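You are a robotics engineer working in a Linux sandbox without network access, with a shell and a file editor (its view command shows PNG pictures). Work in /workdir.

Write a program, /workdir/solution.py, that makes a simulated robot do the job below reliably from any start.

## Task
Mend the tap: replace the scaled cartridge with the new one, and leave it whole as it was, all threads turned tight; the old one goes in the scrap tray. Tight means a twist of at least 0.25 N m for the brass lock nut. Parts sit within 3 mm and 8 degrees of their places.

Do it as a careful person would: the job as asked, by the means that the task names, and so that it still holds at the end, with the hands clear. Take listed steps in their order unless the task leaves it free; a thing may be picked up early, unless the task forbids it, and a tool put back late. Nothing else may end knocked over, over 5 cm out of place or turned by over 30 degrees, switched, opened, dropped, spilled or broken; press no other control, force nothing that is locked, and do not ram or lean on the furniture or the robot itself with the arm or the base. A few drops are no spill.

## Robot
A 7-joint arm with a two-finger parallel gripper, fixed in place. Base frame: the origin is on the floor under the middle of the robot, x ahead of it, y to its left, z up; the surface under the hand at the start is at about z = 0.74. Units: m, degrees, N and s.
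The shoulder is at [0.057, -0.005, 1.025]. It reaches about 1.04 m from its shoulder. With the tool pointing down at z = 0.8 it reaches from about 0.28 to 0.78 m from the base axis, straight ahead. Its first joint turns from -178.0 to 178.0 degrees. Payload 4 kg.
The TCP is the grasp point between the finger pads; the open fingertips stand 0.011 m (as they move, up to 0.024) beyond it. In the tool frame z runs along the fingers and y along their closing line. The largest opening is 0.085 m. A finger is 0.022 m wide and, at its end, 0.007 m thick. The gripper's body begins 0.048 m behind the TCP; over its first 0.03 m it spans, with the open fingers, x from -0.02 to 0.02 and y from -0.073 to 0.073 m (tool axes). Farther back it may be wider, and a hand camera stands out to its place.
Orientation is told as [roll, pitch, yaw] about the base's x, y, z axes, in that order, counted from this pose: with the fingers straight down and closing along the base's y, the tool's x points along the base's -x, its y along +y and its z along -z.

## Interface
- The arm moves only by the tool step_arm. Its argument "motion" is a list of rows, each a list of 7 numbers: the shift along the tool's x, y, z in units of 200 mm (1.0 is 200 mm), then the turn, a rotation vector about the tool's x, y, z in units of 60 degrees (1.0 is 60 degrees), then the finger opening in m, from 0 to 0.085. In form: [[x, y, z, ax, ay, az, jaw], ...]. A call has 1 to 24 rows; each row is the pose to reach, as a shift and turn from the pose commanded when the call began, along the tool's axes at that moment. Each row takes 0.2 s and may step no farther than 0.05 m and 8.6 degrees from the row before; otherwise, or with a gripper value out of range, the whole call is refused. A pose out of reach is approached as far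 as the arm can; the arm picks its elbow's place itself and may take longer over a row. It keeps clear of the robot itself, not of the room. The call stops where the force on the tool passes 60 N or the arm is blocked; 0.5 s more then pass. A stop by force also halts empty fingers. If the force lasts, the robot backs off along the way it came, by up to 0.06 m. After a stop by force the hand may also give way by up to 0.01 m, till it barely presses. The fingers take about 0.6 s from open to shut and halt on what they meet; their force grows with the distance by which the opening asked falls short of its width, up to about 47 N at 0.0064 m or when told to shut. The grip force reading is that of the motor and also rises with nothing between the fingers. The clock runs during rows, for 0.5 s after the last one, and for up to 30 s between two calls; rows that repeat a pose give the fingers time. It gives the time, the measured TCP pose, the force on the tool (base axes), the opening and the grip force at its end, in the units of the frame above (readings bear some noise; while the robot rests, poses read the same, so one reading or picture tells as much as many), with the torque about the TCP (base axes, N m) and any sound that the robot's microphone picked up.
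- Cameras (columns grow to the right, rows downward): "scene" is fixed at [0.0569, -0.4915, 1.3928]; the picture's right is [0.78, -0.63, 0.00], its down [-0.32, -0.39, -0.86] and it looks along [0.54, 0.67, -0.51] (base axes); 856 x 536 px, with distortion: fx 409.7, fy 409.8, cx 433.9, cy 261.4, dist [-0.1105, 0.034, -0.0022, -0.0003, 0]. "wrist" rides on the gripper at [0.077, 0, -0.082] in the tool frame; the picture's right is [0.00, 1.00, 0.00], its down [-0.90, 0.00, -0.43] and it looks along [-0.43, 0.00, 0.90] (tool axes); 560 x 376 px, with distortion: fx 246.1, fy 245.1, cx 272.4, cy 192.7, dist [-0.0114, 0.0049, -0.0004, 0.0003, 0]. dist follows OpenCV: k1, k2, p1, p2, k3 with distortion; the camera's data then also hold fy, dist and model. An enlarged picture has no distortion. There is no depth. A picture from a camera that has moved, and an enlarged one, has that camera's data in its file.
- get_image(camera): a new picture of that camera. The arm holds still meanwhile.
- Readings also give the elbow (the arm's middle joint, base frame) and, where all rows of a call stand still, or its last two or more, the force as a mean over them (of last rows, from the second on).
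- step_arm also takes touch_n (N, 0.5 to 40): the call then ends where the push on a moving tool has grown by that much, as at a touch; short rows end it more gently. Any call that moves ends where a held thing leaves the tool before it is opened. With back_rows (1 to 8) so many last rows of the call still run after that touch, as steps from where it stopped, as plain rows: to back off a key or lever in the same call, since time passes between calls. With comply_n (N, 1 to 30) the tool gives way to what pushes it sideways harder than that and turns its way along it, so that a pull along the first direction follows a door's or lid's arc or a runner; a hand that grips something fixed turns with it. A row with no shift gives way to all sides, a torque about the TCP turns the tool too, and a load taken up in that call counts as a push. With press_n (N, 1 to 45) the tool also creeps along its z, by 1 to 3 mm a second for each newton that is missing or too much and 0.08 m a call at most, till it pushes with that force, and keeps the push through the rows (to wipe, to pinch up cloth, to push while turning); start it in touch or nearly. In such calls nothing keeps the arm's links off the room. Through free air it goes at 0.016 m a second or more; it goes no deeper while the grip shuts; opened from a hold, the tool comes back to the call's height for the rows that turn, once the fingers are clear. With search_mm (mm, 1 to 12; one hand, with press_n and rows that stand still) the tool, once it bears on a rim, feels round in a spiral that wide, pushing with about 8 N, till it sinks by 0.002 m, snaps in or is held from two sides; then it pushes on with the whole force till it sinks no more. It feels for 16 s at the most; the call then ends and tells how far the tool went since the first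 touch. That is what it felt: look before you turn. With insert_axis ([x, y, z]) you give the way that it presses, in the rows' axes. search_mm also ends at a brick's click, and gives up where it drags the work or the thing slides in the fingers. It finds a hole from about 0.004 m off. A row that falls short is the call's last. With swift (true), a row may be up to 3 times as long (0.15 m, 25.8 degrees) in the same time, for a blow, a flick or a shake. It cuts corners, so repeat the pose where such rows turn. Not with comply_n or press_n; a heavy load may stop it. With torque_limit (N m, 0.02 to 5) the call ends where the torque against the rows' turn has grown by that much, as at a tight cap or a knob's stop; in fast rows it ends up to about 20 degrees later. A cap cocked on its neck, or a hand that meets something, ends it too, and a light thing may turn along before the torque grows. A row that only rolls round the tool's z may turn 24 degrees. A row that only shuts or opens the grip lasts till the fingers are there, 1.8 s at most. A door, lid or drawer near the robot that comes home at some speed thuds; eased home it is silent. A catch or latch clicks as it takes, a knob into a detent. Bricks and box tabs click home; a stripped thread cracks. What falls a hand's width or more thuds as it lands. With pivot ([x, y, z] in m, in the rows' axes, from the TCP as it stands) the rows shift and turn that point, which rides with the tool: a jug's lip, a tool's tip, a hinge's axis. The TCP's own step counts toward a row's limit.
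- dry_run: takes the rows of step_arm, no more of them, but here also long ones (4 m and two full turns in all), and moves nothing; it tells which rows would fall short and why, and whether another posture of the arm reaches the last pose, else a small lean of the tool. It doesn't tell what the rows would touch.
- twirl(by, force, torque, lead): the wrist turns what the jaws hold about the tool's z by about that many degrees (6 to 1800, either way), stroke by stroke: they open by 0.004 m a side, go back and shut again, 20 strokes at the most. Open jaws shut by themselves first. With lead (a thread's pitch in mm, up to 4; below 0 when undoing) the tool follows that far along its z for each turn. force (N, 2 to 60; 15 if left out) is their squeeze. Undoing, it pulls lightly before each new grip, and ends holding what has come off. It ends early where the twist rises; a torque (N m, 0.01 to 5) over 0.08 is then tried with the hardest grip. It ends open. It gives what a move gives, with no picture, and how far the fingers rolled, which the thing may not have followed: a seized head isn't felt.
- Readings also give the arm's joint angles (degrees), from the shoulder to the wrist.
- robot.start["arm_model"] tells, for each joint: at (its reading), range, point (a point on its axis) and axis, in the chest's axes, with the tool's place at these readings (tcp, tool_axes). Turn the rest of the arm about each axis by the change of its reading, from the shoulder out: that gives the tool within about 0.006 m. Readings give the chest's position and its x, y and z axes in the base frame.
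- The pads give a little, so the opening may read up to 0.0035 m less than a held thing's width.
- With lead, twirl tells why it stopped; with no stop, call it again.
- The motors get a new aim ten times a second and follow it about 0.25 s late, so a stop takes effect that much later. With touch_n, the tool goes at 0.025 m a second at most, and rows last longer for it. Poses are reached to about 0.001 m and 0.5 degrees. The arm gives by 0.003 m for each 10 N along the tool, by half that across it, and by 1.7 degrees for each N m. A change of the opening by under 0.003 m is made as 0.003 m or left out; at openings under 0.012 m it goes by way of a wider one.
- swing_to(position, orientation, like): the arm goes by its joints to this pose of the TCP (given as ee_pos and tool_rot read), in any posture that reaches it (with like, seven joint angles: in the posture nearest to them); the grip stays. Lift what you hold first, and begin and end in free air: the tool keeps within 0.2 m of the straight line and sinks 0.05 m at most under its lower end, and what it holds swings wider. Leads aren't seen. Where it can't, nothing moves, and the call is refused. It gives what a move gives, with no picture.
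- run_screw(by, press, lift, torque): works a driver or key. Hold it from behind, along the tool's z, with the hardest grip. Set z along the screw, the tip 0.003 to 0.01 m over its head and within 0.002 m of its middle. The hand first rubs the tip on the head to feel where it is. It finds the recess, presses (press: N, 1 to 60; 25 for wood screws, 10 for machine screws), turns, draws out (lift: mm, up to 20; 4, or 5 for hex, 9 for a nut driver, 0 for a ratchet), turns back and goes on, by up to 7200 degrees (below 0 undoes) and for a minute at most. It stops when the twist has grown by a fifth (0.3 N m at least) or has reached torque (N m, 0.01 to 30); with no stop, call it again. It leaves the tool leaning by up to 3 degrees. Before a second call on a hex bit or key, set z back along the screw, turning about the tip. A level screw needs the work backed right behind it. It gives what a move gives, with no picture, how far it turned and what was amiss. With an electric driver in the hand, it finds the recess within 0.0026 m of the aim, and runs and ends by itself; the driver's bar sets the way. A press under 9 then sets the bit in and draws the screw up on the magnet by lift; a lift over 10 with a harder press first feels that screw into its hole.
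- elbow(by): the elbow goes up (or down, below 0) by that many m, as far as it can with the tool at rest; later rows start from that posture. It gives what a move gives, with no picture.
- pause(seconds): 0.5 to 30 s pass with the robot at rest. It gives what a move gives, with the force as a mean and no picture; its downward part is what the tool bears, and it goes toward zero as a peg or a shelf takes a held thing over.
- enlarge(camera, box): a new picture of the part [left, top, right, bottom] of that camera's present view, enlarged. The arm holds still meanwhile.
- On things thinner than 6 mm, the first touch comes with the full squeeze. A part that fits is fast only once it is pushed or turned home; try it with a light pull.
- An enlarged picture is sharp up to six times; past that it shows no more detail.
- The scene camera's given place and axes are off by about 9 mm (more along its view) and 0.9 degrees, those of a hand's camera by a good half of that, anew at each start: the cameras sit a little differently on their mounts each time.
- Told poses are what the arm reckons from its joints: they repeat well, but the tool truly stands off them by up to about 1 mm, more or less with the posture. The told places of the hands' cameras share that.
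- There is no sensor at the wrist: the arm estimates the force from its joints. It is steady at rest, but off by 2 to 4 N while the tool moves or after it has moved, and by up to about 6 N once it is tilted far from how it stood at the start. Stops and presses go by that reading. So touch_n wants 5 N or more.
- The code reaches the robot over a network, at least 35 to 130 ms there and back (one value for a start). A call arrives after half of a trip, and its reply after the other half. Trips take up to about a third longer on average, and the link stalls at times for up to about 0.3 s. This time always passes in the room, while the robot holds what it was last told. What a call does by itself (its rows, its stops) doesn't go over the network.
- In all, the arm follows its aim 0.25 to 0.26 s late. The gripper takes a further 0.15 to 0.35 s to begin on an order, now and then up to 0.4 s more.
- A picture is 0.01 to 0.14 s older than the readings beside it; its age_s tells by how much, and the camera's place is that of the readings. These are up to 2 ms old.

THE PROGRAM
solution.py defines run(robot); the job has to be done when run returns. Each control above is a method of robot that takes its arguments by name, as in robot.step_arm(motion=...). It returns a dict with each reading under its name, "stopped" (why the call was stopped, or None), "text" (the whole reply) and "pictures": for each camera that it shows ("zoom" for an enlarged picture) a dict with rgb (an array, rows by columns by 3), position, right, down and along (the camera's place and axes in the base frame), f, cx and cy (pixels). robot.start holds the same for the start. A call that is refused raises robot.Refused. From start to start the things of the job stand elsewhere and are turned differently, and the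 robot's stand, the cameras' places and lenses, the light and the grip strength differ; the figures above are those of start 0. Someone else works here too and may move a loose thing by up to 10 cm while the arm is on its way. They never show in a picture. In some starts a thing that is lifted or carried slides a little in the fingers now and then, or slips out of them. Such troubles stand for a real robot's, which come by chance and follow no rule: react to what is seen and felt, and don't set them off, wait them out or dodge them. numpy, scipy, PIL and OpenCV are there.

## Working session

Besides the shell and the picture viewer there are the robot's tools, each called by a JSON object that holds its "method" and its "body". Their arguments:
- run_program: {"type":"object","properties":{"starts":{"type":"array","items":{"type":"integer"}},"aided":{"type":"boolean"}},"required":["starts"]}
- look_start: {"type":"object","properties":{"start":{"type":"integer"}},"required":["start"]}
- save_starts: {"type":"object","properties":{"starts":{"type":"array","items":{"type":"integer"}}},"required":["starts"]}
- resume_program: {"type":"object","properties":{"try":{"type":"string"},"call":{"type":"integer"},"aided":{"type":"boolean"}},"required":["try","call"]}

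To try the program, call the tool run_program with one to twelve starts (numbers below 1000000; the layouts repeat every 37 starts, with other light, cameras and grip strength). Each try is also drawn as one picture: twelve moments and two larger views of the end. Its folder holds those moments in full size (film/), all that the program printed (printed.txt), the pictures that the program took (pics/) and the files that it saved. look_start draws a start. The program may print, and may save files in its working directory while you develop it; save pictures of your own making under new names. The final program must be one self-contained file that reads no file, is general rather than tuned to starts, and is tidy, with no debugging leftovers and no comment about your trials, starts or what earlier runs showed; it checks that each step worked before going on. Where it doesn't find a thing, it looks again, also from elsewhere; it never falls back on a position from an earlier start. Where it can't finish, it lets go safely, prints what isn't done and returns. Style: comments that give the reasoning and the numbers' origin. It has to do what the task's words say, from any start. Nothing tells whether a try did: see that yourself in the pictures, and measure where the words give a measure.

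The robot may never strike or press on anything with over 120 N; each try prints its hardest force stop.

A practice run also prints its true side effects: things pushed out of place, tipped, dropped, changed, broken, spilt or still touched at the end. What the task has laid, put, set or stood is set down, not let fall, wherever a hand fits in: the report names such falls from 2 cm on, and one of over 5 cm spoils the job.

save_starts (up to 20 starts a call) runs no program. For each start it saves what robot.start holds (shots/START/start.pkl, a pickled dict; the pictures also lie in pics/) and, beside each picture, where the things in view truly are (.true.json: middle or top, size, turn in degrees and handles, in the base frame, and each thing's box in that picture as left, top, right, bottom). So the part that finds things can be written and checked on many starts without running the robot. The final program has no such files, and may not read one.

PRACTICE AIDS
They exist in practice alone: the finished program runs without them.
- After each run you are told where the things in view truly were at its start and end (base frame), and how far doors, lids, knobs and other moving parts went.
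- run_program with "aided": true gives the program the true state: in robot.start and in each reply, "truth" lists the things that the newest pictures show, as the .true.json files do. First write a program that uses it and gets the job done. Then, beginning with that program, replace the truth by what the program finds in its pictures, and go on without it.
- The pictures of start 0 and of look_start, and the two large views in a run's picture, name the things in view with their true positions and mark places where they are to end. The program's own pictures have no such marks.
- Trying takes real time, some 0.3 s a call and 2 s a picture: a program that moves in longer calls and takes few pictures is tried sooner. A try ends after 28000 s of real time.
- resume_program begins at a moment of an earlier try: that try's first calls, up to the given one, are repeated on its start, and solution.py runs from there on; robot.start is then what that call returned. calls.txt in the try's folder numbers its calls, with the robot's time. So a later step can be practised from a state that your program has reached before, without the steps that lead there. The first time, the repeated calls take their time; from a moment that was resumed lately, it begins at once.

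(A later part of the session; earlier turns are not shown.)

```bash
cd /workdir && cat src/0_doc.txt src/a_head.py src/b_things.py src/c_view.py
```

```text
"""Changes the cartridge of a mixer tap.

The lever, the shroud and the lock nut come off and are set on the bench, the scaled cartridge goes into the scrap
tray, and the new cartridge, nut, shroud and lever go on in that order.

Things are found by laying their outlines over the hand camera's pictures, and fitted by touch. A loose part is looked
at anew before each grasp, and a held one before it is used. One that has slipped out of the fingers is searched for
and turned the right way up. Lengths are in m, angles in degrees and forces in N, unless a comment says otherwise.
"""
import contextlib
import itertools
import re
from collections import namedtuple

import cv2
import numpy as np
from scipy.optimize import least_squares
from scipy.spatial import ConvexHull
from scipy.spatial.transform import Rotation

BENCH = 0.74
UP = np.array([0.0, 0.0, 1.0])
MM = 0.001


# ---------------------------------------------------------------------------------------------------- geometry

def unit(angle):
    """Level unit vector at this heading (degrees)."""
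    return np.array([np.cos(np.radians(angle)), np.sin(np.radians(angle))])


def heading(v):
    return float(np.degrees(np.arctan2(v[1], v[0])))


def wrap(angle, period=360.0):
    return (angle + period / 2) % period - period / 2


def at(xy, height):
    """The point that high above the bench."""
    return np.array([xy[0], xy[1], BENCH + height])


def frame(pos=(0, 0, 0), yaw=0.0, pitch=0.0, roll=0.0):
    """A pose as a 4 x 4 matrix. A tool's frame has z up the fingers and x away from the camera, so that its
    angles are those that the robot tells; a part's frame sits in the middle of its foot, with x to its arm or lug."""
    pose = np.eye(4)
    pose[:3, :3] = Rotation.from_euler("xyz", [roll, pitch, yaw], degrees=True).as_matrix()
    pose[:3, 3] = pos
    return pose


def moved(pose, points):
    return np.asarray(points, float) @ pose[:3, :3].T + pose[:3, 3]


def shifted(pose, by):
    return frame(by) @ pose


def spun(pose, about, yaw):
    """The pose, turned about the upright line through a point."""
    return frame(about, yaw) @ shifted(pose, -about)


def tilt_of(pose):
    return float(np.degrees(np.arccos(np.clip(pose[2, 2], -1, 1))))


def drum(*profile, sides=32):
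    """Corners of a turned solid, from (radius, height) pairs."""
    angles = np.linspace(0, 2 * np.pi, sides, endpoint=False)
    return np.concatenate([np.c_[r * np.cos(angles), r * np.sin(angles), np.full(sides, z)] for r, z in profile])


def block(xs, ys, zs):
    return np.array(list(itertools.product(xs, ys, zs)), float)


def lattice(xs, ys, zs):
    """Points at most 14 mm apart that fill a box."""
    return block(*(np.linspace(low, high, 2 + int(abs(high - low) / 14)) for low, high in (xs, ys, zs)))


def ring(radius, z, x=0, y=0):
    return drum((radius, z), sides=32 if radius > 6 else 12) + [x, y, 0]


class Shape:
    """A thing made of convex solids, with level polygons drawn on it that show from above or below. Given in mm."""

    def __init__(self, solids, above=(), below=(), spacing=1.5):
        self.solids = [corners * MM for corners in solids]
        self.corners = np.concatenate(self.solids)
        self.planes, edges = [], []
        for corners in solids:
            hull = ConvexHull(corners)
            self.planes.append(np.unique(np.round(hull.equations, 5), axis=0) * [1, 1, 1, MM])
            for face, others in enumerate(hull.neighbors):
                for k, other in enumerate(others):
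                    left, right = hull.equations[[face, other], :3]
                    if other > face and left @ right < 0.9999:
                        edges.append((*corners[np.delete(hull.simplices[face], k)], left, right, left @ right < 0.87))
        for facing, marks in ((UP, above), (-UP, below)):
            edges += [(a, b, facing, facing, True) for mark in marks for a, b in zip(mark, np.roll(mark, 1, axis=0))]
        samples = []
        for a, b, left, right, sharp in edges:
            length = np.linalg.norm(b - a)
            count = max(1, round(length / spacing))
            samples += [np.r_[(a + (b - a) * (i + 0.5) / count) * MM, (b - a) / length, left, right, sharp, length / count]
                        for i in range(count)]
        self.samples = np.array(samples)
        self.filling = self.samples[::max(1, len(samples) // 300), :3]

    def outline(self, pose, eye):
        """Points on the creases and contours seen from the eye, their directions, and the mm that each stands for."""
        eye = moved(np.linalg.inv(pose), eye)
        rays = eye - self.samples[:, :3]
        left, right = (rays * self.samples[:, 6:9]).sum(axis=1) > 0, (rays * self.samples[:, 9:12]).sum(axis=1) > 0
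        seen = self.samples[(left != right) | (left & (self.samples[:, 12] > 0))]
        for planes in self.planes:
            # A ray is blocked if it is inside all of a solid's planes at once; 0.5 mm keeps a solid off its own edges.
            near = seen[:, :3] @ planes[:, :3].T + planes[:, 3] + 0.5 * MM
            far = planes[:, :3] @ eye + planes[:, 3] + 0.5 * MM
            cross = near / (near - far + 1e-12)
            enters = np.where(far < near, cross, 0.0).max(axis=1)
            leaves = np.where(far >= near, cross, 1.0).min(axis=1)
            seen = seen[enters >= leaves]
        return moved(pose, seen[:, :3]), seen[:, 3:6] @ pose[:3, :3].T, seen[:, 13]

    def middle(self, pose):
        corners = moved(pose, self.corners)
        return (corners.min(axis=0) + corners.max(axis=0)) / 2

    def lowest(self, pose):
        corners = moved(pose, self.corners)
        return corners[corners[:, 2].argmin()]

    def resting(self, pose, level=0.0):
        """The pose, raised or lowered till the thing just touches the level that high above the bench."""
        return shifted(pose, (BENCH + level - self.lowest(pose)[2]) * UP)

    def gap(self, pose, points):
        """How far each point stays off the thing, at least."""
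        local = moved(np.linalg.inv(pose), points)
        return np.min([(local @ planes[:, :3].T + planes[:, 3]).max(axis=-1) for planes in self.planes], axis=0)


# ---------------------------------------------------------------------------------------------------- the things
# All sizes are in mm, measured by laying these outlines over enlarged pictures and by feeling with the fingers.

def bar(start, end, width, thick):
    """A bar whose top face runs from start to end, (x, y, z) each, mostly along x."""
    return np.concatenate([block([0], (-width / 2, width / 2), (-thick, 0)) + point for point in (start, end)])


LEVER_SOLIDS = [drum((21, 0), (21, 21.5), (18.3, 26)), bar((12, 0, 21.5), (96, 0, 30.5), 19.5, 8)]
LEVER = Shape(LEVER_SOLIDS, [ring(2.6, 27.3, 8, y) for y in (4.8, -4.8)], [block((-4.6, 4.6), (-4.6, 4.6), [0])[[0, 1, 3, 2]]])
SHROUD = Shape([drum((27.5, 0), (27.5, 22.3), (27, 24.6), (25.7, 26.9), (23.4, 29), (20.4, 30.8), (16.6, 32.4))],
               [ring(13.3, 32.4)], [ring(25.5, 0)])
NUT = Shape([drum((23.2, 0), (23.2, 17.3))], [ring(13, 17.3)], [ring(20.7, 0)])
CARTRIDGE = Shape([drum((17.3, 0), (17.3, 36)), drum((12, 36), (12, 51)), block((-4.3, 4.3), (-4.3, 4.3), (51, 70.5)),
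                   block((16.5, 20.6), (-4, 4), (27, 34))])

# The tap's frame lies on the bench under its axis, with x to the spout: plate, deck, body, spout and two hoses.
TAP_SOLIDS = [block((-50, 50), (-85, 85), (0, 2.5)), block((-50, 50), (-55, 55), (2.5, 26.5)), drum((27.5, 26.5), (27.5, 105)),
              bar((20, 0, 68), (121, 0, 86), 31, 16), bar((-50, 19.5, 8), (-137, 33, 8), 10, 8), bar((-50, -19.5, 8), (-137, -33, 8), 10, 8)]
BOLTS = [ring(9, 5.5, x, y) for x in (-32, 32) for y in (-71, 71)]
TAP = Shape(TAP_SOLIDS + [drum((21, 105), (21, 122))], BOLTS)
WHOLE_TAP = Shape(TAP_SOLIDS + [drum((27.5, 105), (27.5, 123), (21, 137))] + [s + [0, 0, 141] for s in LEVER_SOLIDS], BOLTS)

TRAY = Shape([block((-65, 65), (side * 47, side * 50), (0, 30)) for side in (1, -1)]
             + [block((side * 62, side * 65), (-50, 50), (0, 30)) for side in (1, -1)])
TRAY_FLOOR, DECK = 0.004, 0.0265

# The leaflet leans back from its lower edge, which runs along y; the room behind it counts as taken.
LEAFLET = Shape([np.concatenate([block((-195, 0), (-215, 215), [0]), block((-195, -132), (-215, 215), [268])])], spacing=50)

PADS = Shape([block((-11, 11), (side * 42.5, side * 49.5), (-10.7, 26.8)) for side in (1, -1)])

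# A place to grip, in m. width: between the pads; span: what they must open round; x: its place along the part's x;
# low, high: the stretch of the part's z that the fingertips may reach; axial: the pads lie on the part's ends.
Handle = namedtuple("Handle", "width span x low high axial", defaults=[False])
HUB = Handle(0.042, 0.042, 0, 0.0032, 0.0235)
ARM, TIP = Handle(0.022, 0.022, 0.037, 0.008, 0.025), Handle(0.022, 0.022, 0.08, 0.013, 0.028)
NECK, BODY = Handle(0.024, 0.036, 0, 0.039, 0.07), Handle(0.0346, 0.041, 0, 0.003, 0.03)
SKIRT, KNURL = Handle(0.055, 0.055, 0, 0.0034, 0.021), Handle(0.048, 0.048, 0, 0.0026, 0.0147)


def ends(length, x=0.0):
    """The handle from end to end of a part that lies on its side. A ring is taken above its axis, where it has a rim."""
    return Handle(length, length + 0.004, x, length / 2 - 0.011, length / 2 + 0.011, True)


# A way to lie. The lever also rests on its tip and on its side. A shroud that has fallen may jam in the bench's top
# at any tilt, about 23 mm deep or on its side deeper still, and creep along there.
Rest = namedtuple("Rest", "pitch roll sunk", defaults=(0, 0, 0.0))
JAMMED = [Rest(pitch, sunk=0.023) for pitch in (55, 80, 108, 136, 160, 180)] + [Rest(90, sunk=0.03), Rest(90, sunk=0.0425)]

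# seat: its foot's height on the tap; entry: the height at which its foot is clear of the tap; handles: the one for
# the work first, the axial one last; tipping: from this tilt it safely falls back onto its foot (some 15 degrees short
# of the balance).
Part = namedtuple("Part", "shape seat entry handles rests tipping")
OLD, NEW, ROUND = "old cartridge", "new cartridge", ("shroud", "nut")
PARTS = {
    "lever": Part(LEVER, 0.141, 0.156, [HUB, ARM, TIP, ends(0.026)],
                  [Rest(), Rest(17), Rest(-2, 180), Rest(6.7, 90), Rest(6.7, -90)], 0),
    "shroud": Part(SHROUD, 0.105, 0.156, [SKIRT, ends(0.0315, -0.012)], [Rest(), Rest(90), Rest(180, sunk=0.002)] + JAMMED, 35),
    "nut": Part(NUT, 0.108, 0.156, [KNURL, ends(0.0173, -0.008)], [Rest(), Rest(90), Rest(180)], 45),
    OLD: Part(CARTRIDGE, 0.085, 0.122, [NECK, BODY, ends(0.0705)], [Rest(), Rest(-90)], 15),
}
PARTS[NEW] = PARTS[OLD]

# The nut's thread: three turns of 1.5 mm. The task's 0.25 N m plus the 0.2 N m by which the torque reading may err.
THREAD, PITCH, TIGHT = 1080.0, 0.0015, 0.45


def jammed(name, pose):
    return PARTS[name].shape.lowest(pose)[2] < BENCH - 0.01


def perched(name, pose):
    return PARTS[name].shape.middle(pose)[2] > BENCH + 0.07


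def reach_of_tips(opening):
    """How far the fingertips stand beyond the TCP: 11 mm open, 24 mm shut, on the arc of the finger links."""
    return 0.024 - 0.013 * (opening / 0.085) ** 2


def hand_points(opening):
    """Points that fill the fingers, knuckles, palm, camera and wrist, in the tool's frame."""
    opening = min(opening, 0.085)
    pad, tip = opening / MM / 2, reach_of_tips(opening) / MM
    half = np.concatenate([lattice((-11, 11), (pad, pad + 7), (-tip, 37 - tip)), lattice((-14, 14), (pad + 7, pad + 24), (30 - tip, 48)),
                           lattice((-22, 22), (0, 64 + pad / 4), (48, 78)), lattice((-100, -55), (0, 26), (68, 110)),
                           lattice((-92, -50), (0, 48), (150, 195))])
    wrist = drum(*((45 + z / 30, z) for z in range(80, 360, 20)), sides=16)
    return np.concatenate([half, half * [1, -1, 1], wrist]) * MM


def grasp(handle, pose, yaw, pitch):
    """The tool's pose to hold a part. The point of the pads that is 11 mm from their tip and from either side lies
    on the handle's axis, as deep as their corners may go, and they stay 2 mm above the bench."""
    tool = frame((0, 0, 0), yaw, pitch)
    along = tool[:3, 2] @ pose[:3, 2]
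    corner = 0.011 * (abs(along) + np.sqrt(max(0.0, 1 - along ** 2)))
    height = handle.low + corner if along > -0.1 else handle.high - corner
    tool = shifted(tool, moved(pose, (handle.x, 0, height)) + tool[:3, 2] * (reach_of_tips(handle.width) - 0.011))
    tips = moved(tool, block((-0.011, 0.011), [0], [-reach_of_tips(handle.width)]))
    return shifted(tool, max(0.0, BENCH + 0.002 - tips[:, 2].min()) * UP)


# ---------------------------------------------------------------------------------------------------- pictures

class Grid:
    """A square patch of a level plane: rows run along the base's x, columns along its y."""

    def __init__(self, centre, half, cell):
        self.cell = cell
        self.size = 2 * int(round(half / cell)) + 1
        self.corner = np.array(centre[:2], float) - cell * (self.size // 2)
        self.xy = self.place(np.stack(np.indices((self.size, self.size)), axis=-1))

    def place(self, row_col):
        return self.corner + self.cell * np.asarray(row_col, float)

    def cells(self, xy):
        return tuple(np.clip(np.rint((np.asarray(xy) - self.corner) / self.cell).astype(int), 0, self.size - 1).T)

    def blobs(self, mask, least):
        """The places of the cells of each patch of at least that many square mm, the largest first."""
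        count, labels, stats, _ = cv2.connectedComponentsWithStats(mask.astype(np.uint8))
        areas = stats[:, cv2.CC_STAT_AREA] * (self.cell / MM) ** 2
        return [self.xy[labels == k] for k in np.argsort(-areas) if k > 0 and areas[k] >= least]


def disc(size):
    return cv2.getStructuringElement(cv2.MORPH_ELLIPSE, (size, size))


def tool_frame(reading):
    roll, pitch, yaw = reading["tool_rot"]
    return frame(reading["ee_pos"], yaw, pitch, roll)


def camera_frame(picture):
    pose = frame(picture["position"])
    pose[:3, :3] = Rotation.from_matrix(np.column_stack([picture[k] for k in ("right", "down", "along")])).as_matrix()
    return pose


class View:
    """A picture of the hand camera."""

    def __init__(self, picture, camera, opening):
        self.picture, self.rgb, self.camera, self.opening = picture, picture["rgb"], camera, opening
        self.told = camera_frame(picture)
        self.tool = self.told @ np.linalg.inv(camera.in_tool)
        self.focal = np.array([picture["f"], picture.get("fy", picture["f"])])
        self.centre = np.array([picture["cx"], picture["cy"]])
        self.dist = np.array(picture.get("dist", np.zeros(5)), float)
        self.found_edges = None

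    def pose(self):
        return self.told @ self.camera.error

    def eye(self):
        return self.pose()[:3, 3]

    def project(self, points):
        pose = self.pose()
        local = (np.asarray(points, float) - pose[:3, 3]) @ pose[:3, :3]
        depth = np.maximum(local[..., 2], 1e-3)
        x, y = np.clip(local[..., 0] / depth, -3, 3), np.clip(local[..., 1] / depth, -3, 3)
        k1, k2, p1, p2, k3 = self.dist
        r2 = x * x + y * y
        gain = 1 + r2 * (k1 + r2 * (k2 + r2 * k3))
        bent = np.stack([x * gain + 2 * p1 * x * y + p2 * (r2 + 2 * x * x),
                         y * gain + 2 * p2 * x * y + p1 * (r2 + 2 * y * y)], axis=-1)
        return self.centre + self.focal * bent

    def on_level(self, pixels, height=0.0):
        """Where these pixels' rays meet the level that high above the bench."""
        matrix = np.array([[self.focal[0], 0, self.centre[0]], [0, self.focal[1], self.centre[1]], [0, 0, 1]])
        flat = cv2.undistortPoints(np.asarray(pixels, float).reshape(-1, 1, 2), matrix, self.dist).reshape(-1, 2)
        pose = self.pose()
        rays = np.c_[flat, np.ones(len(flat))] @ pose[:3, :3].T
        return pose[:2, 3] + rays[:, :2] * ((BENCH + height - pose[2, 3]) / rays[:, 2:])

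    def flat(self, image, grid, height=0.0):
        """The image, as it lies on the level that high above the bench."""
        pixels = self.project(np.dstack([grid.xy, np.full(grid.xy.shape[:2], BENCH + height)])).astype(np.float32)
        return cv2.remap(image, pixels[..., 0], pixels[..., 1], cv2.INTER_LINEAR)

    def covered(self, shape, pose):
        """Mask of the pixels that a thing covers."""
        mask = np.zeros(self.rgb.shape[:2], np.uint8)
        for corners in shape.solids:
            cv2.fillConvexPoly(mask, cv2.convexHull(self.project(moved(pose, corners)).astype(np.int32)), 1)
        return mask

    def clear(self, spare=0.007):
        """Mask of the pixels that the hand does not hide, from boxes round its pads, knuckles and palm."""
        mask = np.ones(self.rgb.shape[:2], np.uint8)
        if self.opening is None:
            return mask
        pad, tip, wide = self.opening / 2, reach_of_tips(self.opening) + spare, 0.011 + spare
        for side in (1, -1):
            for x, ys, zs in ((wide, (pad - spare, pad + 0.018 + spare), (-tip, 0.025)),
                              (wide + 0.009, (pad + 0.002 - 2 * spare, 0.08), (0.008, 0.05)), (0.02, (0.0, 0.08), (0.047, 0.06))):
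                corners = moved(self.tool, block((-x, x), side * np.array(ys), zs))
                cv2.fillConvexPoly(mask, cv2.convexHull(self.project(corners).astype(np.int32)), 0)
        return mask

    def edges(self):
        """Per pixel a complex number: its size (0 to 1) tells of a crisp edge, its angle is twice that of the edge's
        normal. Stains, grain and shadows are soft, so the slope at 3 px is taken off the slope at 1 px."""
        if self.found_edges is None:
            tone, slopes = np.sqrt(self.rgb.astype(np.float32) + 8), []
            for sigma in (1.0, 3.0):
                soft = cv2.GaussianBlur(tone, (0, 0), sigma)
                slopes.append(((cv2.Sobel(soft, -1, 1, 0) + 1j * cv2.Sobel(soft, -1, 0, 1)) ** 2).sum(axis=2))
            fine, coarse = np.sqrt(np.abs(slopes))
            crisp, clear = np.maximum(fine - coarse, 0), self.clear(0.002)
            size = crisp / (crisp + 1.5 * np.median(fine) + 0.05) * clear
            self.found_edges = (size * slopes[0] / (fine ** 2 + 1e-9)).astype(np.complex64), clear, crisp
        return self.found_edges
```

```bash
cd /workdir && cat src/h_bench.py
```

```text
# ---------------------------------------------------------------------------------------------------- the bench

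HOVER = (0.22, 0.26, 0.3, 0.35)  # the camera's heights for a close look; at the first, the fingertips are 0.13 m up

# A fit's credit is the strict share of its outline that matches, less DOUBT for each thing that speaks against it. In plain
# view a part earns SURE or more; partly hidden it may earn as little as FAINT, and so may other things.
Sighting = namedtuple("Sighting", "credit view pose", defaults=(0.0, None, None))
SURE, FAINT, DOUBT = 0.4, 0.22, 0.1


class Bench:
    """Knows where everything is, looks for it, and moves the hand clear of it."""

    def __init__(self, robot):
        self.robot, self.arm, self.camera = robot, Arm(robot), Camera(robot.start)
        self.latest = View(robot.start["pictures"]["wrist"], self.camera, robot.start["opening"])
        self.colours = Colours(self.latest)
        self.tap = self.tray = self.leaflet = self.inland = None
        self.places = {}  # the poses of the parts that are neither held nor lost
        self.held = self.handle = self.in_hand = None  # the held part's name and handle, and its pose in the tool's frame
        self.tried = []  # the names and middles of the parts that the hand has gone for since it last held one
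        self.unfit = []  # places where something was in the way of setting a part down
        self.stations, self.at_start = [], []

    # ------------------------------------------------------------------ moving

    def things(self):
        """The shapes and poses of all that is in the hand's way. A lost part may have fallen back onto the tap."""
        fixed = [(TAP, self.tap), (TRAY, self.tray), (LEAFLET, self.leaflet)]
        seats = {name: self.seat(name) for name in PARTS if name != self.held and self.tap is not None}
        return [thing for thing in fixed if thing[1] is not None] + [(PARTS[n].shape, pose) for n, pose in {**seats, **self.places}.items()]

    def room(self, tool, opening, laden=True):
        """The least gap between the hand with its load and the things. Fingertips may come 10 mm nearer to the bench."""
        points = moved(tool, hand_points(opening))
        if self.held and laden:
            points = np.concatenate([points, moved(tool @ self.in_hand, PARTS[self.held].shape.filling)])
        return min([points[:, 2].min() - BENCH + 0.01] + [shape.gap(pose, points).min() for shape, pose in self.things()])

    def raised(self, tool, height):
        """The pose at that z or above, drawn in or out as far as the arm's joints demand."""
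        tool = shifted(tool, max(0.0, height - tool[2, 3]) * UP)
        inward = np.r_[-0.002 * unit(self.arm.bearing(tool[:3, 3])), 0]
        for _ in range(150):
            overreach = self.arm.overreach(tool)
            if not overreach:
                break
            tool = shifted(tool, overreach * inward)
        return tool

    def fits(self, tool, opening, gap=0.004):
        """Whether the hand can come down to this pose, 40 degrees off the last joint's ends."""
        return (40 <= self.arm.twist(tool) <= 320 and not self.arm.overreach(tool)
                and self.room(tool, opening, laden=False) > gap and moved(tool, hand_points(opening))[:, 2].min() > BENCH + MM
                and all(self.room(self.raised(tool, tool[2, 3] + rise), opening, laden=False) > gap for rise in (0.02, 0.05, 0.1))
                and (tilt_of(tool) < 20 or self.arm.reaches(tool)))

    def go(self, welcome="asked", **options):
        """Runs the collected rows. Tells whether they ended at a stop with the welcome word in it, as at the touch or
        torque asked for; any other stop is a setback."""
        stopped = self.arm.run(**options)
        if stopped and "left the tool" in stopped:
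            # Bare fingers that leave what they pressed on are stopped in the same words.
            stopped = (self.arm.wait(2).run() or stopped) if self.held else self.arm.resume().run(**options)
        if self.held and self.arm.reading["opening"] < 0.005:
            name, self.held = self.held, None
            raise Setback(f"the {name} slipped out of the fingers")
        if stopped and welcome not in stopped:
            raise Setback(stopped)
        return bool(stopped)

    def travel(self, goal, jaw=None):
        """Goes to a pose by the lowest way that clears everything by 12 mm, so that a load is never high up."""
        arm, start = self.arm, self.arm.pose()
        opening = self.handle.width if self.held else max(arm.jaw, jaw or 0.0)
        for height in np.arange(min(start[2, 3], goal[2, 3]), BENCH + 0.44, 0.015):
            up, down = self.raised(start, height), self.raised(goal, height)
            change = arm.state(down) - arm.state(up)
            count = 3 + int(max(np.linalg.norm(change[:3]) / 0.015, np.abs(change[3:]).sum() / 8))
            states = np.linspace(arm.state(up), arm.state(down), count)[1:-1]
            way = [self.raised(frame(state[:3], *state[3:]), height) for state in states]
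            if all(self.room(tool, opening) > 0.012 for tool in way):
                break
        pace = {"step": 0.035, "turn": 12.0} if self.held else {"step": 0.065, "turn": 18.0}
        if up[2, 3] > start[2, 3] + MM:
            arm.to(up, **pace).wait(1)
        for tool in way[3::4] + [down]:
            arm.to(tool, jaw=jaw, **pace)
        if down[2, 3] > goal[2, 3] + MM:
            arm.wait(1).to(goal, **pace)
        arm.wait(2)
        self.go()

    # ------------------------------------------------------------------ looking

    def look(self):
        return View(self.robot.get_image(camera="wrist")["pictures"]["wrist"], self.camera, self.arm.reading["opening"])

    def zoom(self, point, size):
        """An enlarged picture that is 'size' metres high at this point."""
        wide = self.latest
        wide.told = tool_frame(self.arm.reading) @ self.camera.in_tool
        whole = np.array(wide.rgb.shape[1::-1], float)
        half = whole / 2 * min(1.0, wide.focal[1] * size / np.linalg.norm(point - wide.eye()) / whole[1])
        middle = np.clip(wide.project(point), half, whole - half)
        reply = self.robot.enlarge(camera="wrist", box=[int(v) for v in np.r_[middle - half, middle + half]])
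        return View(reply["pictures"]["zoom"], self.camera, self.arm.reading["opening"])

    def hover(self, xy, heights, yaw=None, back=0.0):
        """Brings the camera over a place, at the first of these heights where the hand has room. It looks toward the
        fingers and sees only 40 mm the other way, so for a long thing it has to stand back."""
        outward = self.arm.bearing(xy) + 180
        opening = self.handle.width if self.held else 0.085
        yaws = [outward] if yaw is None else [yaw, yaw + 180, outward]
        for height, pitch, turned in itertools.product(heights, (0, 15, 30, 45), yaws):
            tool = frame((0, 0, 0), turned, pitch)
            tool = shifted(tool, at(xy, height) - moved(tool, self.camera.in_tool[:3, 3] + (back, 0, 0)))
            if self.room(tool, opening) > 0.012 and self.fits(tool, opening, 0.01):
                self.travel(tool, None if self.held else 0.085)
                return True
        return False

    def station(self, bearing, pitch, twist=180):
        """From 0.4 m up and 0.5 m out, a picture covers a metre of the bench, and the hand passes over the leaflet."""
        return frame(at(self.arm.shoulder[:2] + 0.49 * unit(bearing), 0.4), bearing + twist, pitch)

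    def view_from(self, station):
        self.travel(station, None if self.held else 0.085)
        if self.arm.wound() and not self.held:
            with contextlib.suppress(self.robot.Refused):
                self.arm.unwind(station)
        return self.look()

    def spot_tap(self, view):
        """The tap's rough pose, from its dark plate and then its outline, of which 0.3 matches in a wide picture.
        Floor tiles may match as well, but have no wood in view all round them."""
        wood, around = self.colours.masks(view)["wood"], np.concatenate([ring(130, 0), ring(170, 0)]) * MM
        for cells in self.colours.patches(view, "dark", 2500, 0.02)[:5]:
            poses = [frame(at(cells.mean(axis=0), 0), yaw) for yaw in range(0, 360, 10)]
            pose, share, _ = best_fit(view, WHOLE_TAP, [poses], 0.07, 0.004, 3)
            if share > 0.26 and sample(wood, view.project(moved(pose, around))).mean() > 0.45:
                if all(np.linalg.norm(pose[:2, 3] - xy) > 0.1 for xy in self.unfit):
                    return pose
        return None

    def spot_tray(self, views):
        """Notes the tray's pose if one of the views shows it, and tells whether one did."""
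        found = []
        for view in views:
            for cells in self.colours.patches(view, "red", 4000, 0.02)[:2]:
                poses = [frame(at(cells.mean(axis=0), 0), yaw) for yaw in range(0, 180, 6)]
                pose, share, length = best_fit(view, TRAY, [poses], 0.04, 0.003, 3)
                if pose is not None and len(cells) > 1500:
                    found.append((share * length, pose))
        if found:
            self.tray = max(found, key=lambda f: f[0])[1]
        return bool(found)

    def map_bench(self, views):
        """Notes how far each place lies from the bench's edges, and where the leaflet stands."""
        grid = Grid(self.tap[:3, 3], 0.7, 0.004)
        forward = (grid.xy - self.tap[:2, 3]) @ self.tap[:2, 0]
        seen, wood, paper, top = np.zeros((4, grid.size, grid.size), np.uint8)
        for view in views:
            masks = self.colours.masks(view)
            beside = 1 - cv2.dilate(view.covered(WHOLE_TAP, self.tap), disc(11))
            seen += view.flat(view.clear() * beside, grid)
            wood += view.flat(masks["wood"] * beside, grid)
            paper |= cv2.morphologyEx(view.flat(masks["paper"] * beside, grid), cv2.MORPH_OPEN, disc(5))
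        # The top is the largest patch of wood. Closing it by 0.2 m fills in stains and things.
        likely = cv2.morphologyEx(cv2.medianBlur((3 * wood > seen).astype(np.uint8), 7), cv2.MORPH_OPEN, disc(7))
        top[grid.cells(grid.blobs(likely, 0)[0])] = 1
        top = cv2.morphologyEx(top, cv2.MORPH_CLOSE, disc(51))
        # In warm light much of the floor passes for wood, but only the top has whole 10 mm strips of it.
        strips = (np.maximum(forward, 0) / 0.01).astype(int)
        whole = np.bincount(strips.ravel(), wood.ravel()) > 0.95 * np.maximum(np.bincount(strips.ravel(), seen.ravel()), 400)
        top[strips > np.flatnonzero(whole).max(initial=30)] = 0
        self.inland = grid, cv2.distanceTransform(top, cv2.DIST_L2, 5) * grid.cell
        behind = cv2.morphologyEx(paper * (forward < -0.05), cv2.MORPH_CLOSE, disc(9))
        sheets = [c for c in grid.blobs(behind, 8000) if np.linalg.norm(c - self.tap[:2, 3], axis=1).min() < 0.4]
        if sheets:
            # The lower edge stands on the bench, so all views agree on it: it is the longest side that faces forward.
            hull = sheets[0][ConvexHull(sheets[0]).vertices]
            facing = [(np.linalg.norm(b - a), heading(b - a) - 90) for a, b in zip(hull, np.roll(hull, -1, axis=0))]
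            front = heading(self.tap[:, 0])
            yaw = max(facing, key=lambda f: f[0] * (abs(wrap(f[1] - front)) < 40))[1]
            ahead, aside = sheets[0] @ unit(yaw), sheets[0] @ unit(yaw + 90)
            ends = aside[ahead > ahead.max() - 0.02]
            # Where only a part of the edge was seen, its end nearer to the tap is the sure one.
            near, far = sorted((ends.min(), ends.max()), key=lambda end: abs(end - self.tap[:2, 3] @ unit(yaw + 90)))
            self.leaflet = frame(at(ahead.max() * unit(yaw) + (near + 0.21 * np.sign(far - near)) * unit(yaw + 90), 0), yaw)

    def survey(self):
        arm, start = self.arm, self.robot.start
        bearing, side = arm.bearing(start["ee_pos"]), 90 if arm.twist(arm.pose()) < 180 else 270
        views = [self.view_from(self.station(bearing, 0, side)), View(start["pictures"]["wrist"], self.camera, start["opening"])]
        further = (self.view_from(self.station(bearing + turn, 18)) for turn in (0, 40, 80, 20, -40, -80, -20))
        self.tap = next((pose for pose in map(self.spot_tap, itertools.chain(views, further)) if pose is not None), None)
        if self.tap is None:
            self.unfit = []
            raise Setback("the tap is nowhere to be seen")
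        # Should this not be the tap after all, the next attempt looks elsewhere.
        self.unfit.append(self.tap[:2, 3])
        self.places = {name: self.seat(name) for name in ("lever", "shroud", "nut", OLD)}
        middle = arm.bearing(self.tap[:3, 3])
        side = 22 if wrap(arm.bearing(arm.pos) - middle) > 0 else -22
        self.stations = [self.station(middle + side, 15), self.station(middle, 28), self.station(middle - side, 15)]
        self.at_start = [self.view_from(station) for station in self.stations]
        if not self.hover(self.tap[:2, 3], (0.35, 0.39), heading(self.tap[:, 0])):
            raise Setback("the camera can't get over the tap")
        self.stations.append(arm.pose())
        self.at_start.append(self.look())
        views += self.at_start
        self.camera.calibrate(views, self.colours)
        close = self.zoom(moved(self.tap, (0.01, 0, 0.03)), 0.22)
        tap, share, _ = best_fit(close, WHOLE_TAP, [[self.tap @ frame(yaw=turn) for turn in (-3, 0, 3)]], 0.03)
        if share < 0.3:
            raise Setback("the tap doesn't look as it should")
        self.move_tap(tap)
        self.map_bench(views)
        self.spot_tray(self.at_start)
        leads = self.blue_leads(self.at_start)
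        if leads:
            self.places[NEW] = frame(at(leads[0], 0))

    def seat(self, name):
        return self.tap @ frame(PARTS[name].seat * UP)

    def on_tap(self, name):
        return name in self.places and np.allclose(self.places[name], self.seat(name))

    def loose(self):
        """The parts that are lost or lie about: not held, not on the tap and not scrapped."""
        return [name for name in PARTS if not (name == self.held or self.on_tap(name) or (name == OLD and self.in_tray()))]

    def in_tray(self):
        return OLD in self.places and all(self.level(moved(self.places[OLD], z * UP)[:2]) == TRAY_FLOOR for z in (0.0, 0.06))

    def move_tap(self, pose):
        mounted = [name for name in PARTS if self.on_tap(name)]
        self.tap = pose
        self.places.update({name: self.seat(name) for name in mounted})

    def level(self, xy):
        """The height of what a part would lie on at this place."""
        for pose, half, height in ((self.tray, (0.062, 0.047), TRAY_FLOOR), (self.tap, (0.05, 0.055), DECK)):
            if pose is not None and (np.abs(moved(np.linalg.inv(pose), at(xy, 0))[:2]) < half).all():
                return height
        return 0.0

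    def blue_leads(self, views):
        """Where the new cartridge may be, nearest to the tap first. The blue marks on lever and hose are too small to count."""
        patches = [cells for view in views for cells in self.colours.patches(view, "blue", 300, 0.025)]
        leads = self.distinct([cells.mean(axis=0) for cells in sorted(patches, key=len, reverse=True) if len(cells) < 1500])
        return sorted(leads, key=lambda xy: np.linalg.norm(xy - self.tap[:2, 3]))

    def change_leads(self, views):
        """Where the bench looks other than it did from the same stations at the start, apart from known things."""
        grid, patches = Grid(self.tap[:3, 3], 0.7, 0.002), []
        for now, then in zip(views, self.at_start):
            known = np.max([now.covered(shape, pose) for shape, pose in self.things() + [(WHOLE_TAP, self.tap)]], axis=0)
            valid = now.flat(now.clear() * (1 - cv2.dilate(known, disc(7))), grid, 0.0) * then.flat(then.clear(), grid, 0.0)
            valid = cv2.erode(valid, disc(5)) * (self.inland[1][self.inland[0].cells(grid.xy)].T > 0) > 0
            change = now.flat(tints(now.rgb), grid) - then.flat(tints(then.rgb), grid)
            change = np.abs(change - np.median(change[valid], axis=0)) @ [1.0, 1.0, 0.6]
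            mask = cv2.morphologyEx(((change > 0.25) & valid).astype(np.uint8), cv2.MORPH_CLOSE, disc(7))
            # The change lies on the bench in this map; a part's middle is 15 mm above it.
            patches += [(len(cells), now.on_level(now.project(at(cells.mean(axis=0), 0)), 0.015)[0])
                        for cells in grid.blobs(cv2.morphologyEx(mask, cv2.MORPH_OPEN, disc(3)), 300)]
        return self.distinct([xy for _, xy in sorted(patches, key=lambda p: -p[0])])

    def distinct(self, leads):
        kept = []
        for xy in leads:
            on_bench = np.linalg.norm(xy - self.arm.shoulder[:2]) < 0.95 and self.inland[1][self.inland[0].cells(xy)] > 0.012
            if on_bench and all(np.linalg.norm(xy - other) > 0.04 for other in kept):
                kept.append(xy)
        return kept

    def rest_poses(self, name, rest, xy):
        """The poses, all the way round, in which the part lies like this with its middle at this place."""
        shape, on_end, poses = PARTS[name].shape, name != "lever" and rest.pitch % 180 == 0, []
        for yaw in [0] if name in ROUND and on_end else range(0, 360, 6 if name == "lever" else 10):
            pose = frame((0, 0, 0), yaw, rest.pitch, rest.roll)
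            middle = 0.0 if on_end else shape.middle(pose)[:2]
            poses.append(shape.resting(shifted(pose, at(xy - middle, 0)), self.level(xy) - rest.sunk))
        return poses

    def vain(self, name, pose):
        """How often the hand has failed to take the part at this place."""
        return sum(other == name and np.linalg.norm(PARTS[name].shape.middle(pose) - middle) < 0.025 for other, middle in self.tried)

    def sighting(self, name, view, families, reach, **search):
        """Fits a part and rates the fit. Blue is a sure sign; brass less so, since glare bleaches it and chrome mirrors it."""
        shape, masks = PARTS[name].shape, self.colours.masks(view)
        pose, share, _ = best_fit(view, shape, families, reach, strict=True, **search)
        if pose is None:
            return Sighting()
        blue, brass = (masks[colour][view.covered(shape, pose) > 0].mean() for colour in ("blue", "brass"))
        others = [other for other in self.places if not (self.on_tap(other) and perched(name, pose))]
        doubts = self.vain(name, pose) + 4 * ((blue > 0.25) != (name == NEW)) + (brass < 0.1 if name == "nut" else 4 * brass)
        doubts += 2 * any(PARTS[other].shape.gap(self.places[other], shape.middle(pose)[None])[0] < 0.003 for other in others)
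        # A fit that may tilt freely finds more edges by chance.
        return Sighting(share - DOUBT * (doubts + 0.5 * ("free" in search)), view, pose)

    def examine(self, name, xy, unsure, yaw=None):
        """Looks closely for a part that rests with its middle within 'unsure' of a place."""
        part, seen, (size, back) = PARTS[name], Sighting(), (0.13, 0.04) if name == "lever" else (0.065, 0.0)
        for reach in (unsure, 0.03):
            # The spout hides what lies under it, unless the camera stands well aside.
            aside = xy - moved(self.tap, (np.clip((xy - self.tap[:2, 3]) @ self.tap[:2, 0], 0, 0.1), 0, 0))[:2]
            peeks = np.linalg.norm(aside) < 0.065 and self.hover(xy + 0.08 * unit(heading(aside)), HOVER, heading(aside) + 90, back)
            if not (peeks or self.hover(xy, HOVER, yaw, back)):
                break
            view = self.zoom(at(xy, 0.02), 2 * reach + size)
            seen = self.sighting(name, view, [self.rest_poses(name, rest, xy) for rest in part.rests], reach)._replace(view=view)
            if seen.credit < FAINT or jammed(name, seen.pose) or np.linalg.norm(part.shape.middle(seen.pose)[:2] - xy) < 0.022:
                break
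            xy = part.shape.middle(seen.pose)[:2]
        return seen

    def examine_leaning(self, name, view, xy):
        """Looks in a picture for a part that leans on something."""
        rests = [Rest(-pitch) for pitch in range(20, 170 if name in ROUND else 110, 20)]
        if name == "lever":
            rests = [Rest(pitch, roll) for pitch in (-25, 15, 50) for roll in range(0, 360, 45)]
        return self.sighting(name, view, [self.rest_poses(name, rest, xy) for rest in rests], 0.04, cell=0.002, tries=3, free=FREE)

    def examine_tap(self, name):
        """Looks for a part that has fallen back onto the tap, where it may hang askew."""
        seat, lever = self.seat(name), name == "lever"
        # From straight above, the spout would pass for the lever's arm.
        if not self.hover(self.tap[:2, 3], (0.33, 0.37), heading(self.tap[:, 0]) + 90 * lever, 0.07 * lever):
            return Sighting()
        core = np.array([0, 0, PARTS[name].handles[-1].width / 2])
        view = self.zoom(moved(seat, core), 0.2 if lever else 0.13)
        turns = [(tilt, 0) for tilt in range(0, 91, 15)] + [(20, 35), (20, -35), (50, 40), (50, -40)] * lever
        families = [[frame(moved(seat, core + rise * UP), yaw, pitch, roll) @ frame(-core)
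                     for rise in (0.006, 0.018, 0.03) for yaw in range(0, 360, 8 if lever else 15)] for pitch, roll in turns]
        seen = self.sighting(name, view, families, 0.024, tries=6, free=FREE)
        off = np.linalg.inv(seat) @ (seat if seen.pose is None else seen.pose)
        if tilt_of(off) < 12 and np.linalg.norm(off[:3, 3] * (1, 1, 0.4)) < 0.006 and not (lever and abs(heading(off[:, 0])) > 12):
            return Sighting(seen.credit, None, seat)
        return seen

    def sightings(self, name):
        """Looks for a part where it was left, then wherever the bench has changed, then on the tap."""
        if name in self.places:
            pose, lever = self.places.pop(name), name == "lever"
            xy, yaw = moved(pose, (0.037 * lever, 0, 0.01))[:2], heading(pose[:, 0]) if lever else None
            seen = self.examine_tap(name) if perched(name, pose) else self.examine(name, xy, 0.03, yaw)
            if seen.view and seen.credit < SURE:
                seen = max(seen, self.sighting(name, seen.view, [[pose]], 0.004, free=FREE), key=lambda seen: seen.credit)
            # A fit just where the part was left is no chance fit.
            there = seen.pose is not None and np.linalg.norm((seen.pose - pose)[:3, 3]) < 0.01
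            yield seen._replace(credit=seen.credit + DOUBT * there)
        views, looks = [self.view_from(station) for station in self.stations], []
        self.spot_tray(views)
        for xy in (self.blue_leads(views) if name == NEW else self.change_leads(views))[:6]:
            seen = self.examine(name, xy, 0.05)
            yield seen
            self.unfit.append(xy)
            looks += [(seen.view, xy)] * bool(seen.view)
        yield max([self.examine_tap(name)] + [self.examine_leaning(name, *look) for look in looks[:3]], key=lambda seen: seen.credit)

    def find(self, name):
        """Notes the likeliest pose of a loose part, and gives the picture that shows it. If there is none, the part
        is taken to be on its seat, where the fingers can feel for it."""
        shape, best = PARTS[name].shape, Sighting(FAINT / (1 + self.vain(name, self.seat(name))), None, self.seat(name))
        for seen in self.sightings(name):
            best = max(best, seen, key=lambda seen: seen.credit)
            if best.credit >= SURE:
                break
        pose, middle = best.pose, shape.middle(best.pose)
        # Which face of a nut on its side is the open one shows only from along its axis.
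        if name == "nut" and 75 < tilt_of(pose) < 105 and self.hover(middle[:2], HOVER, heading(pose[:, 2]), 0.11):
            turned, share, _ = best_fit(self.zoom(middle, 0.125), NUT, [[pose], [spun(pose, middle, 180)]], 0.02)
            pose = spun(pose, middle, 180) if share and turned[:3, 2] @ pose[:3, 2] < 0 else pose
        self.places[name] = pose
        return best.view
```

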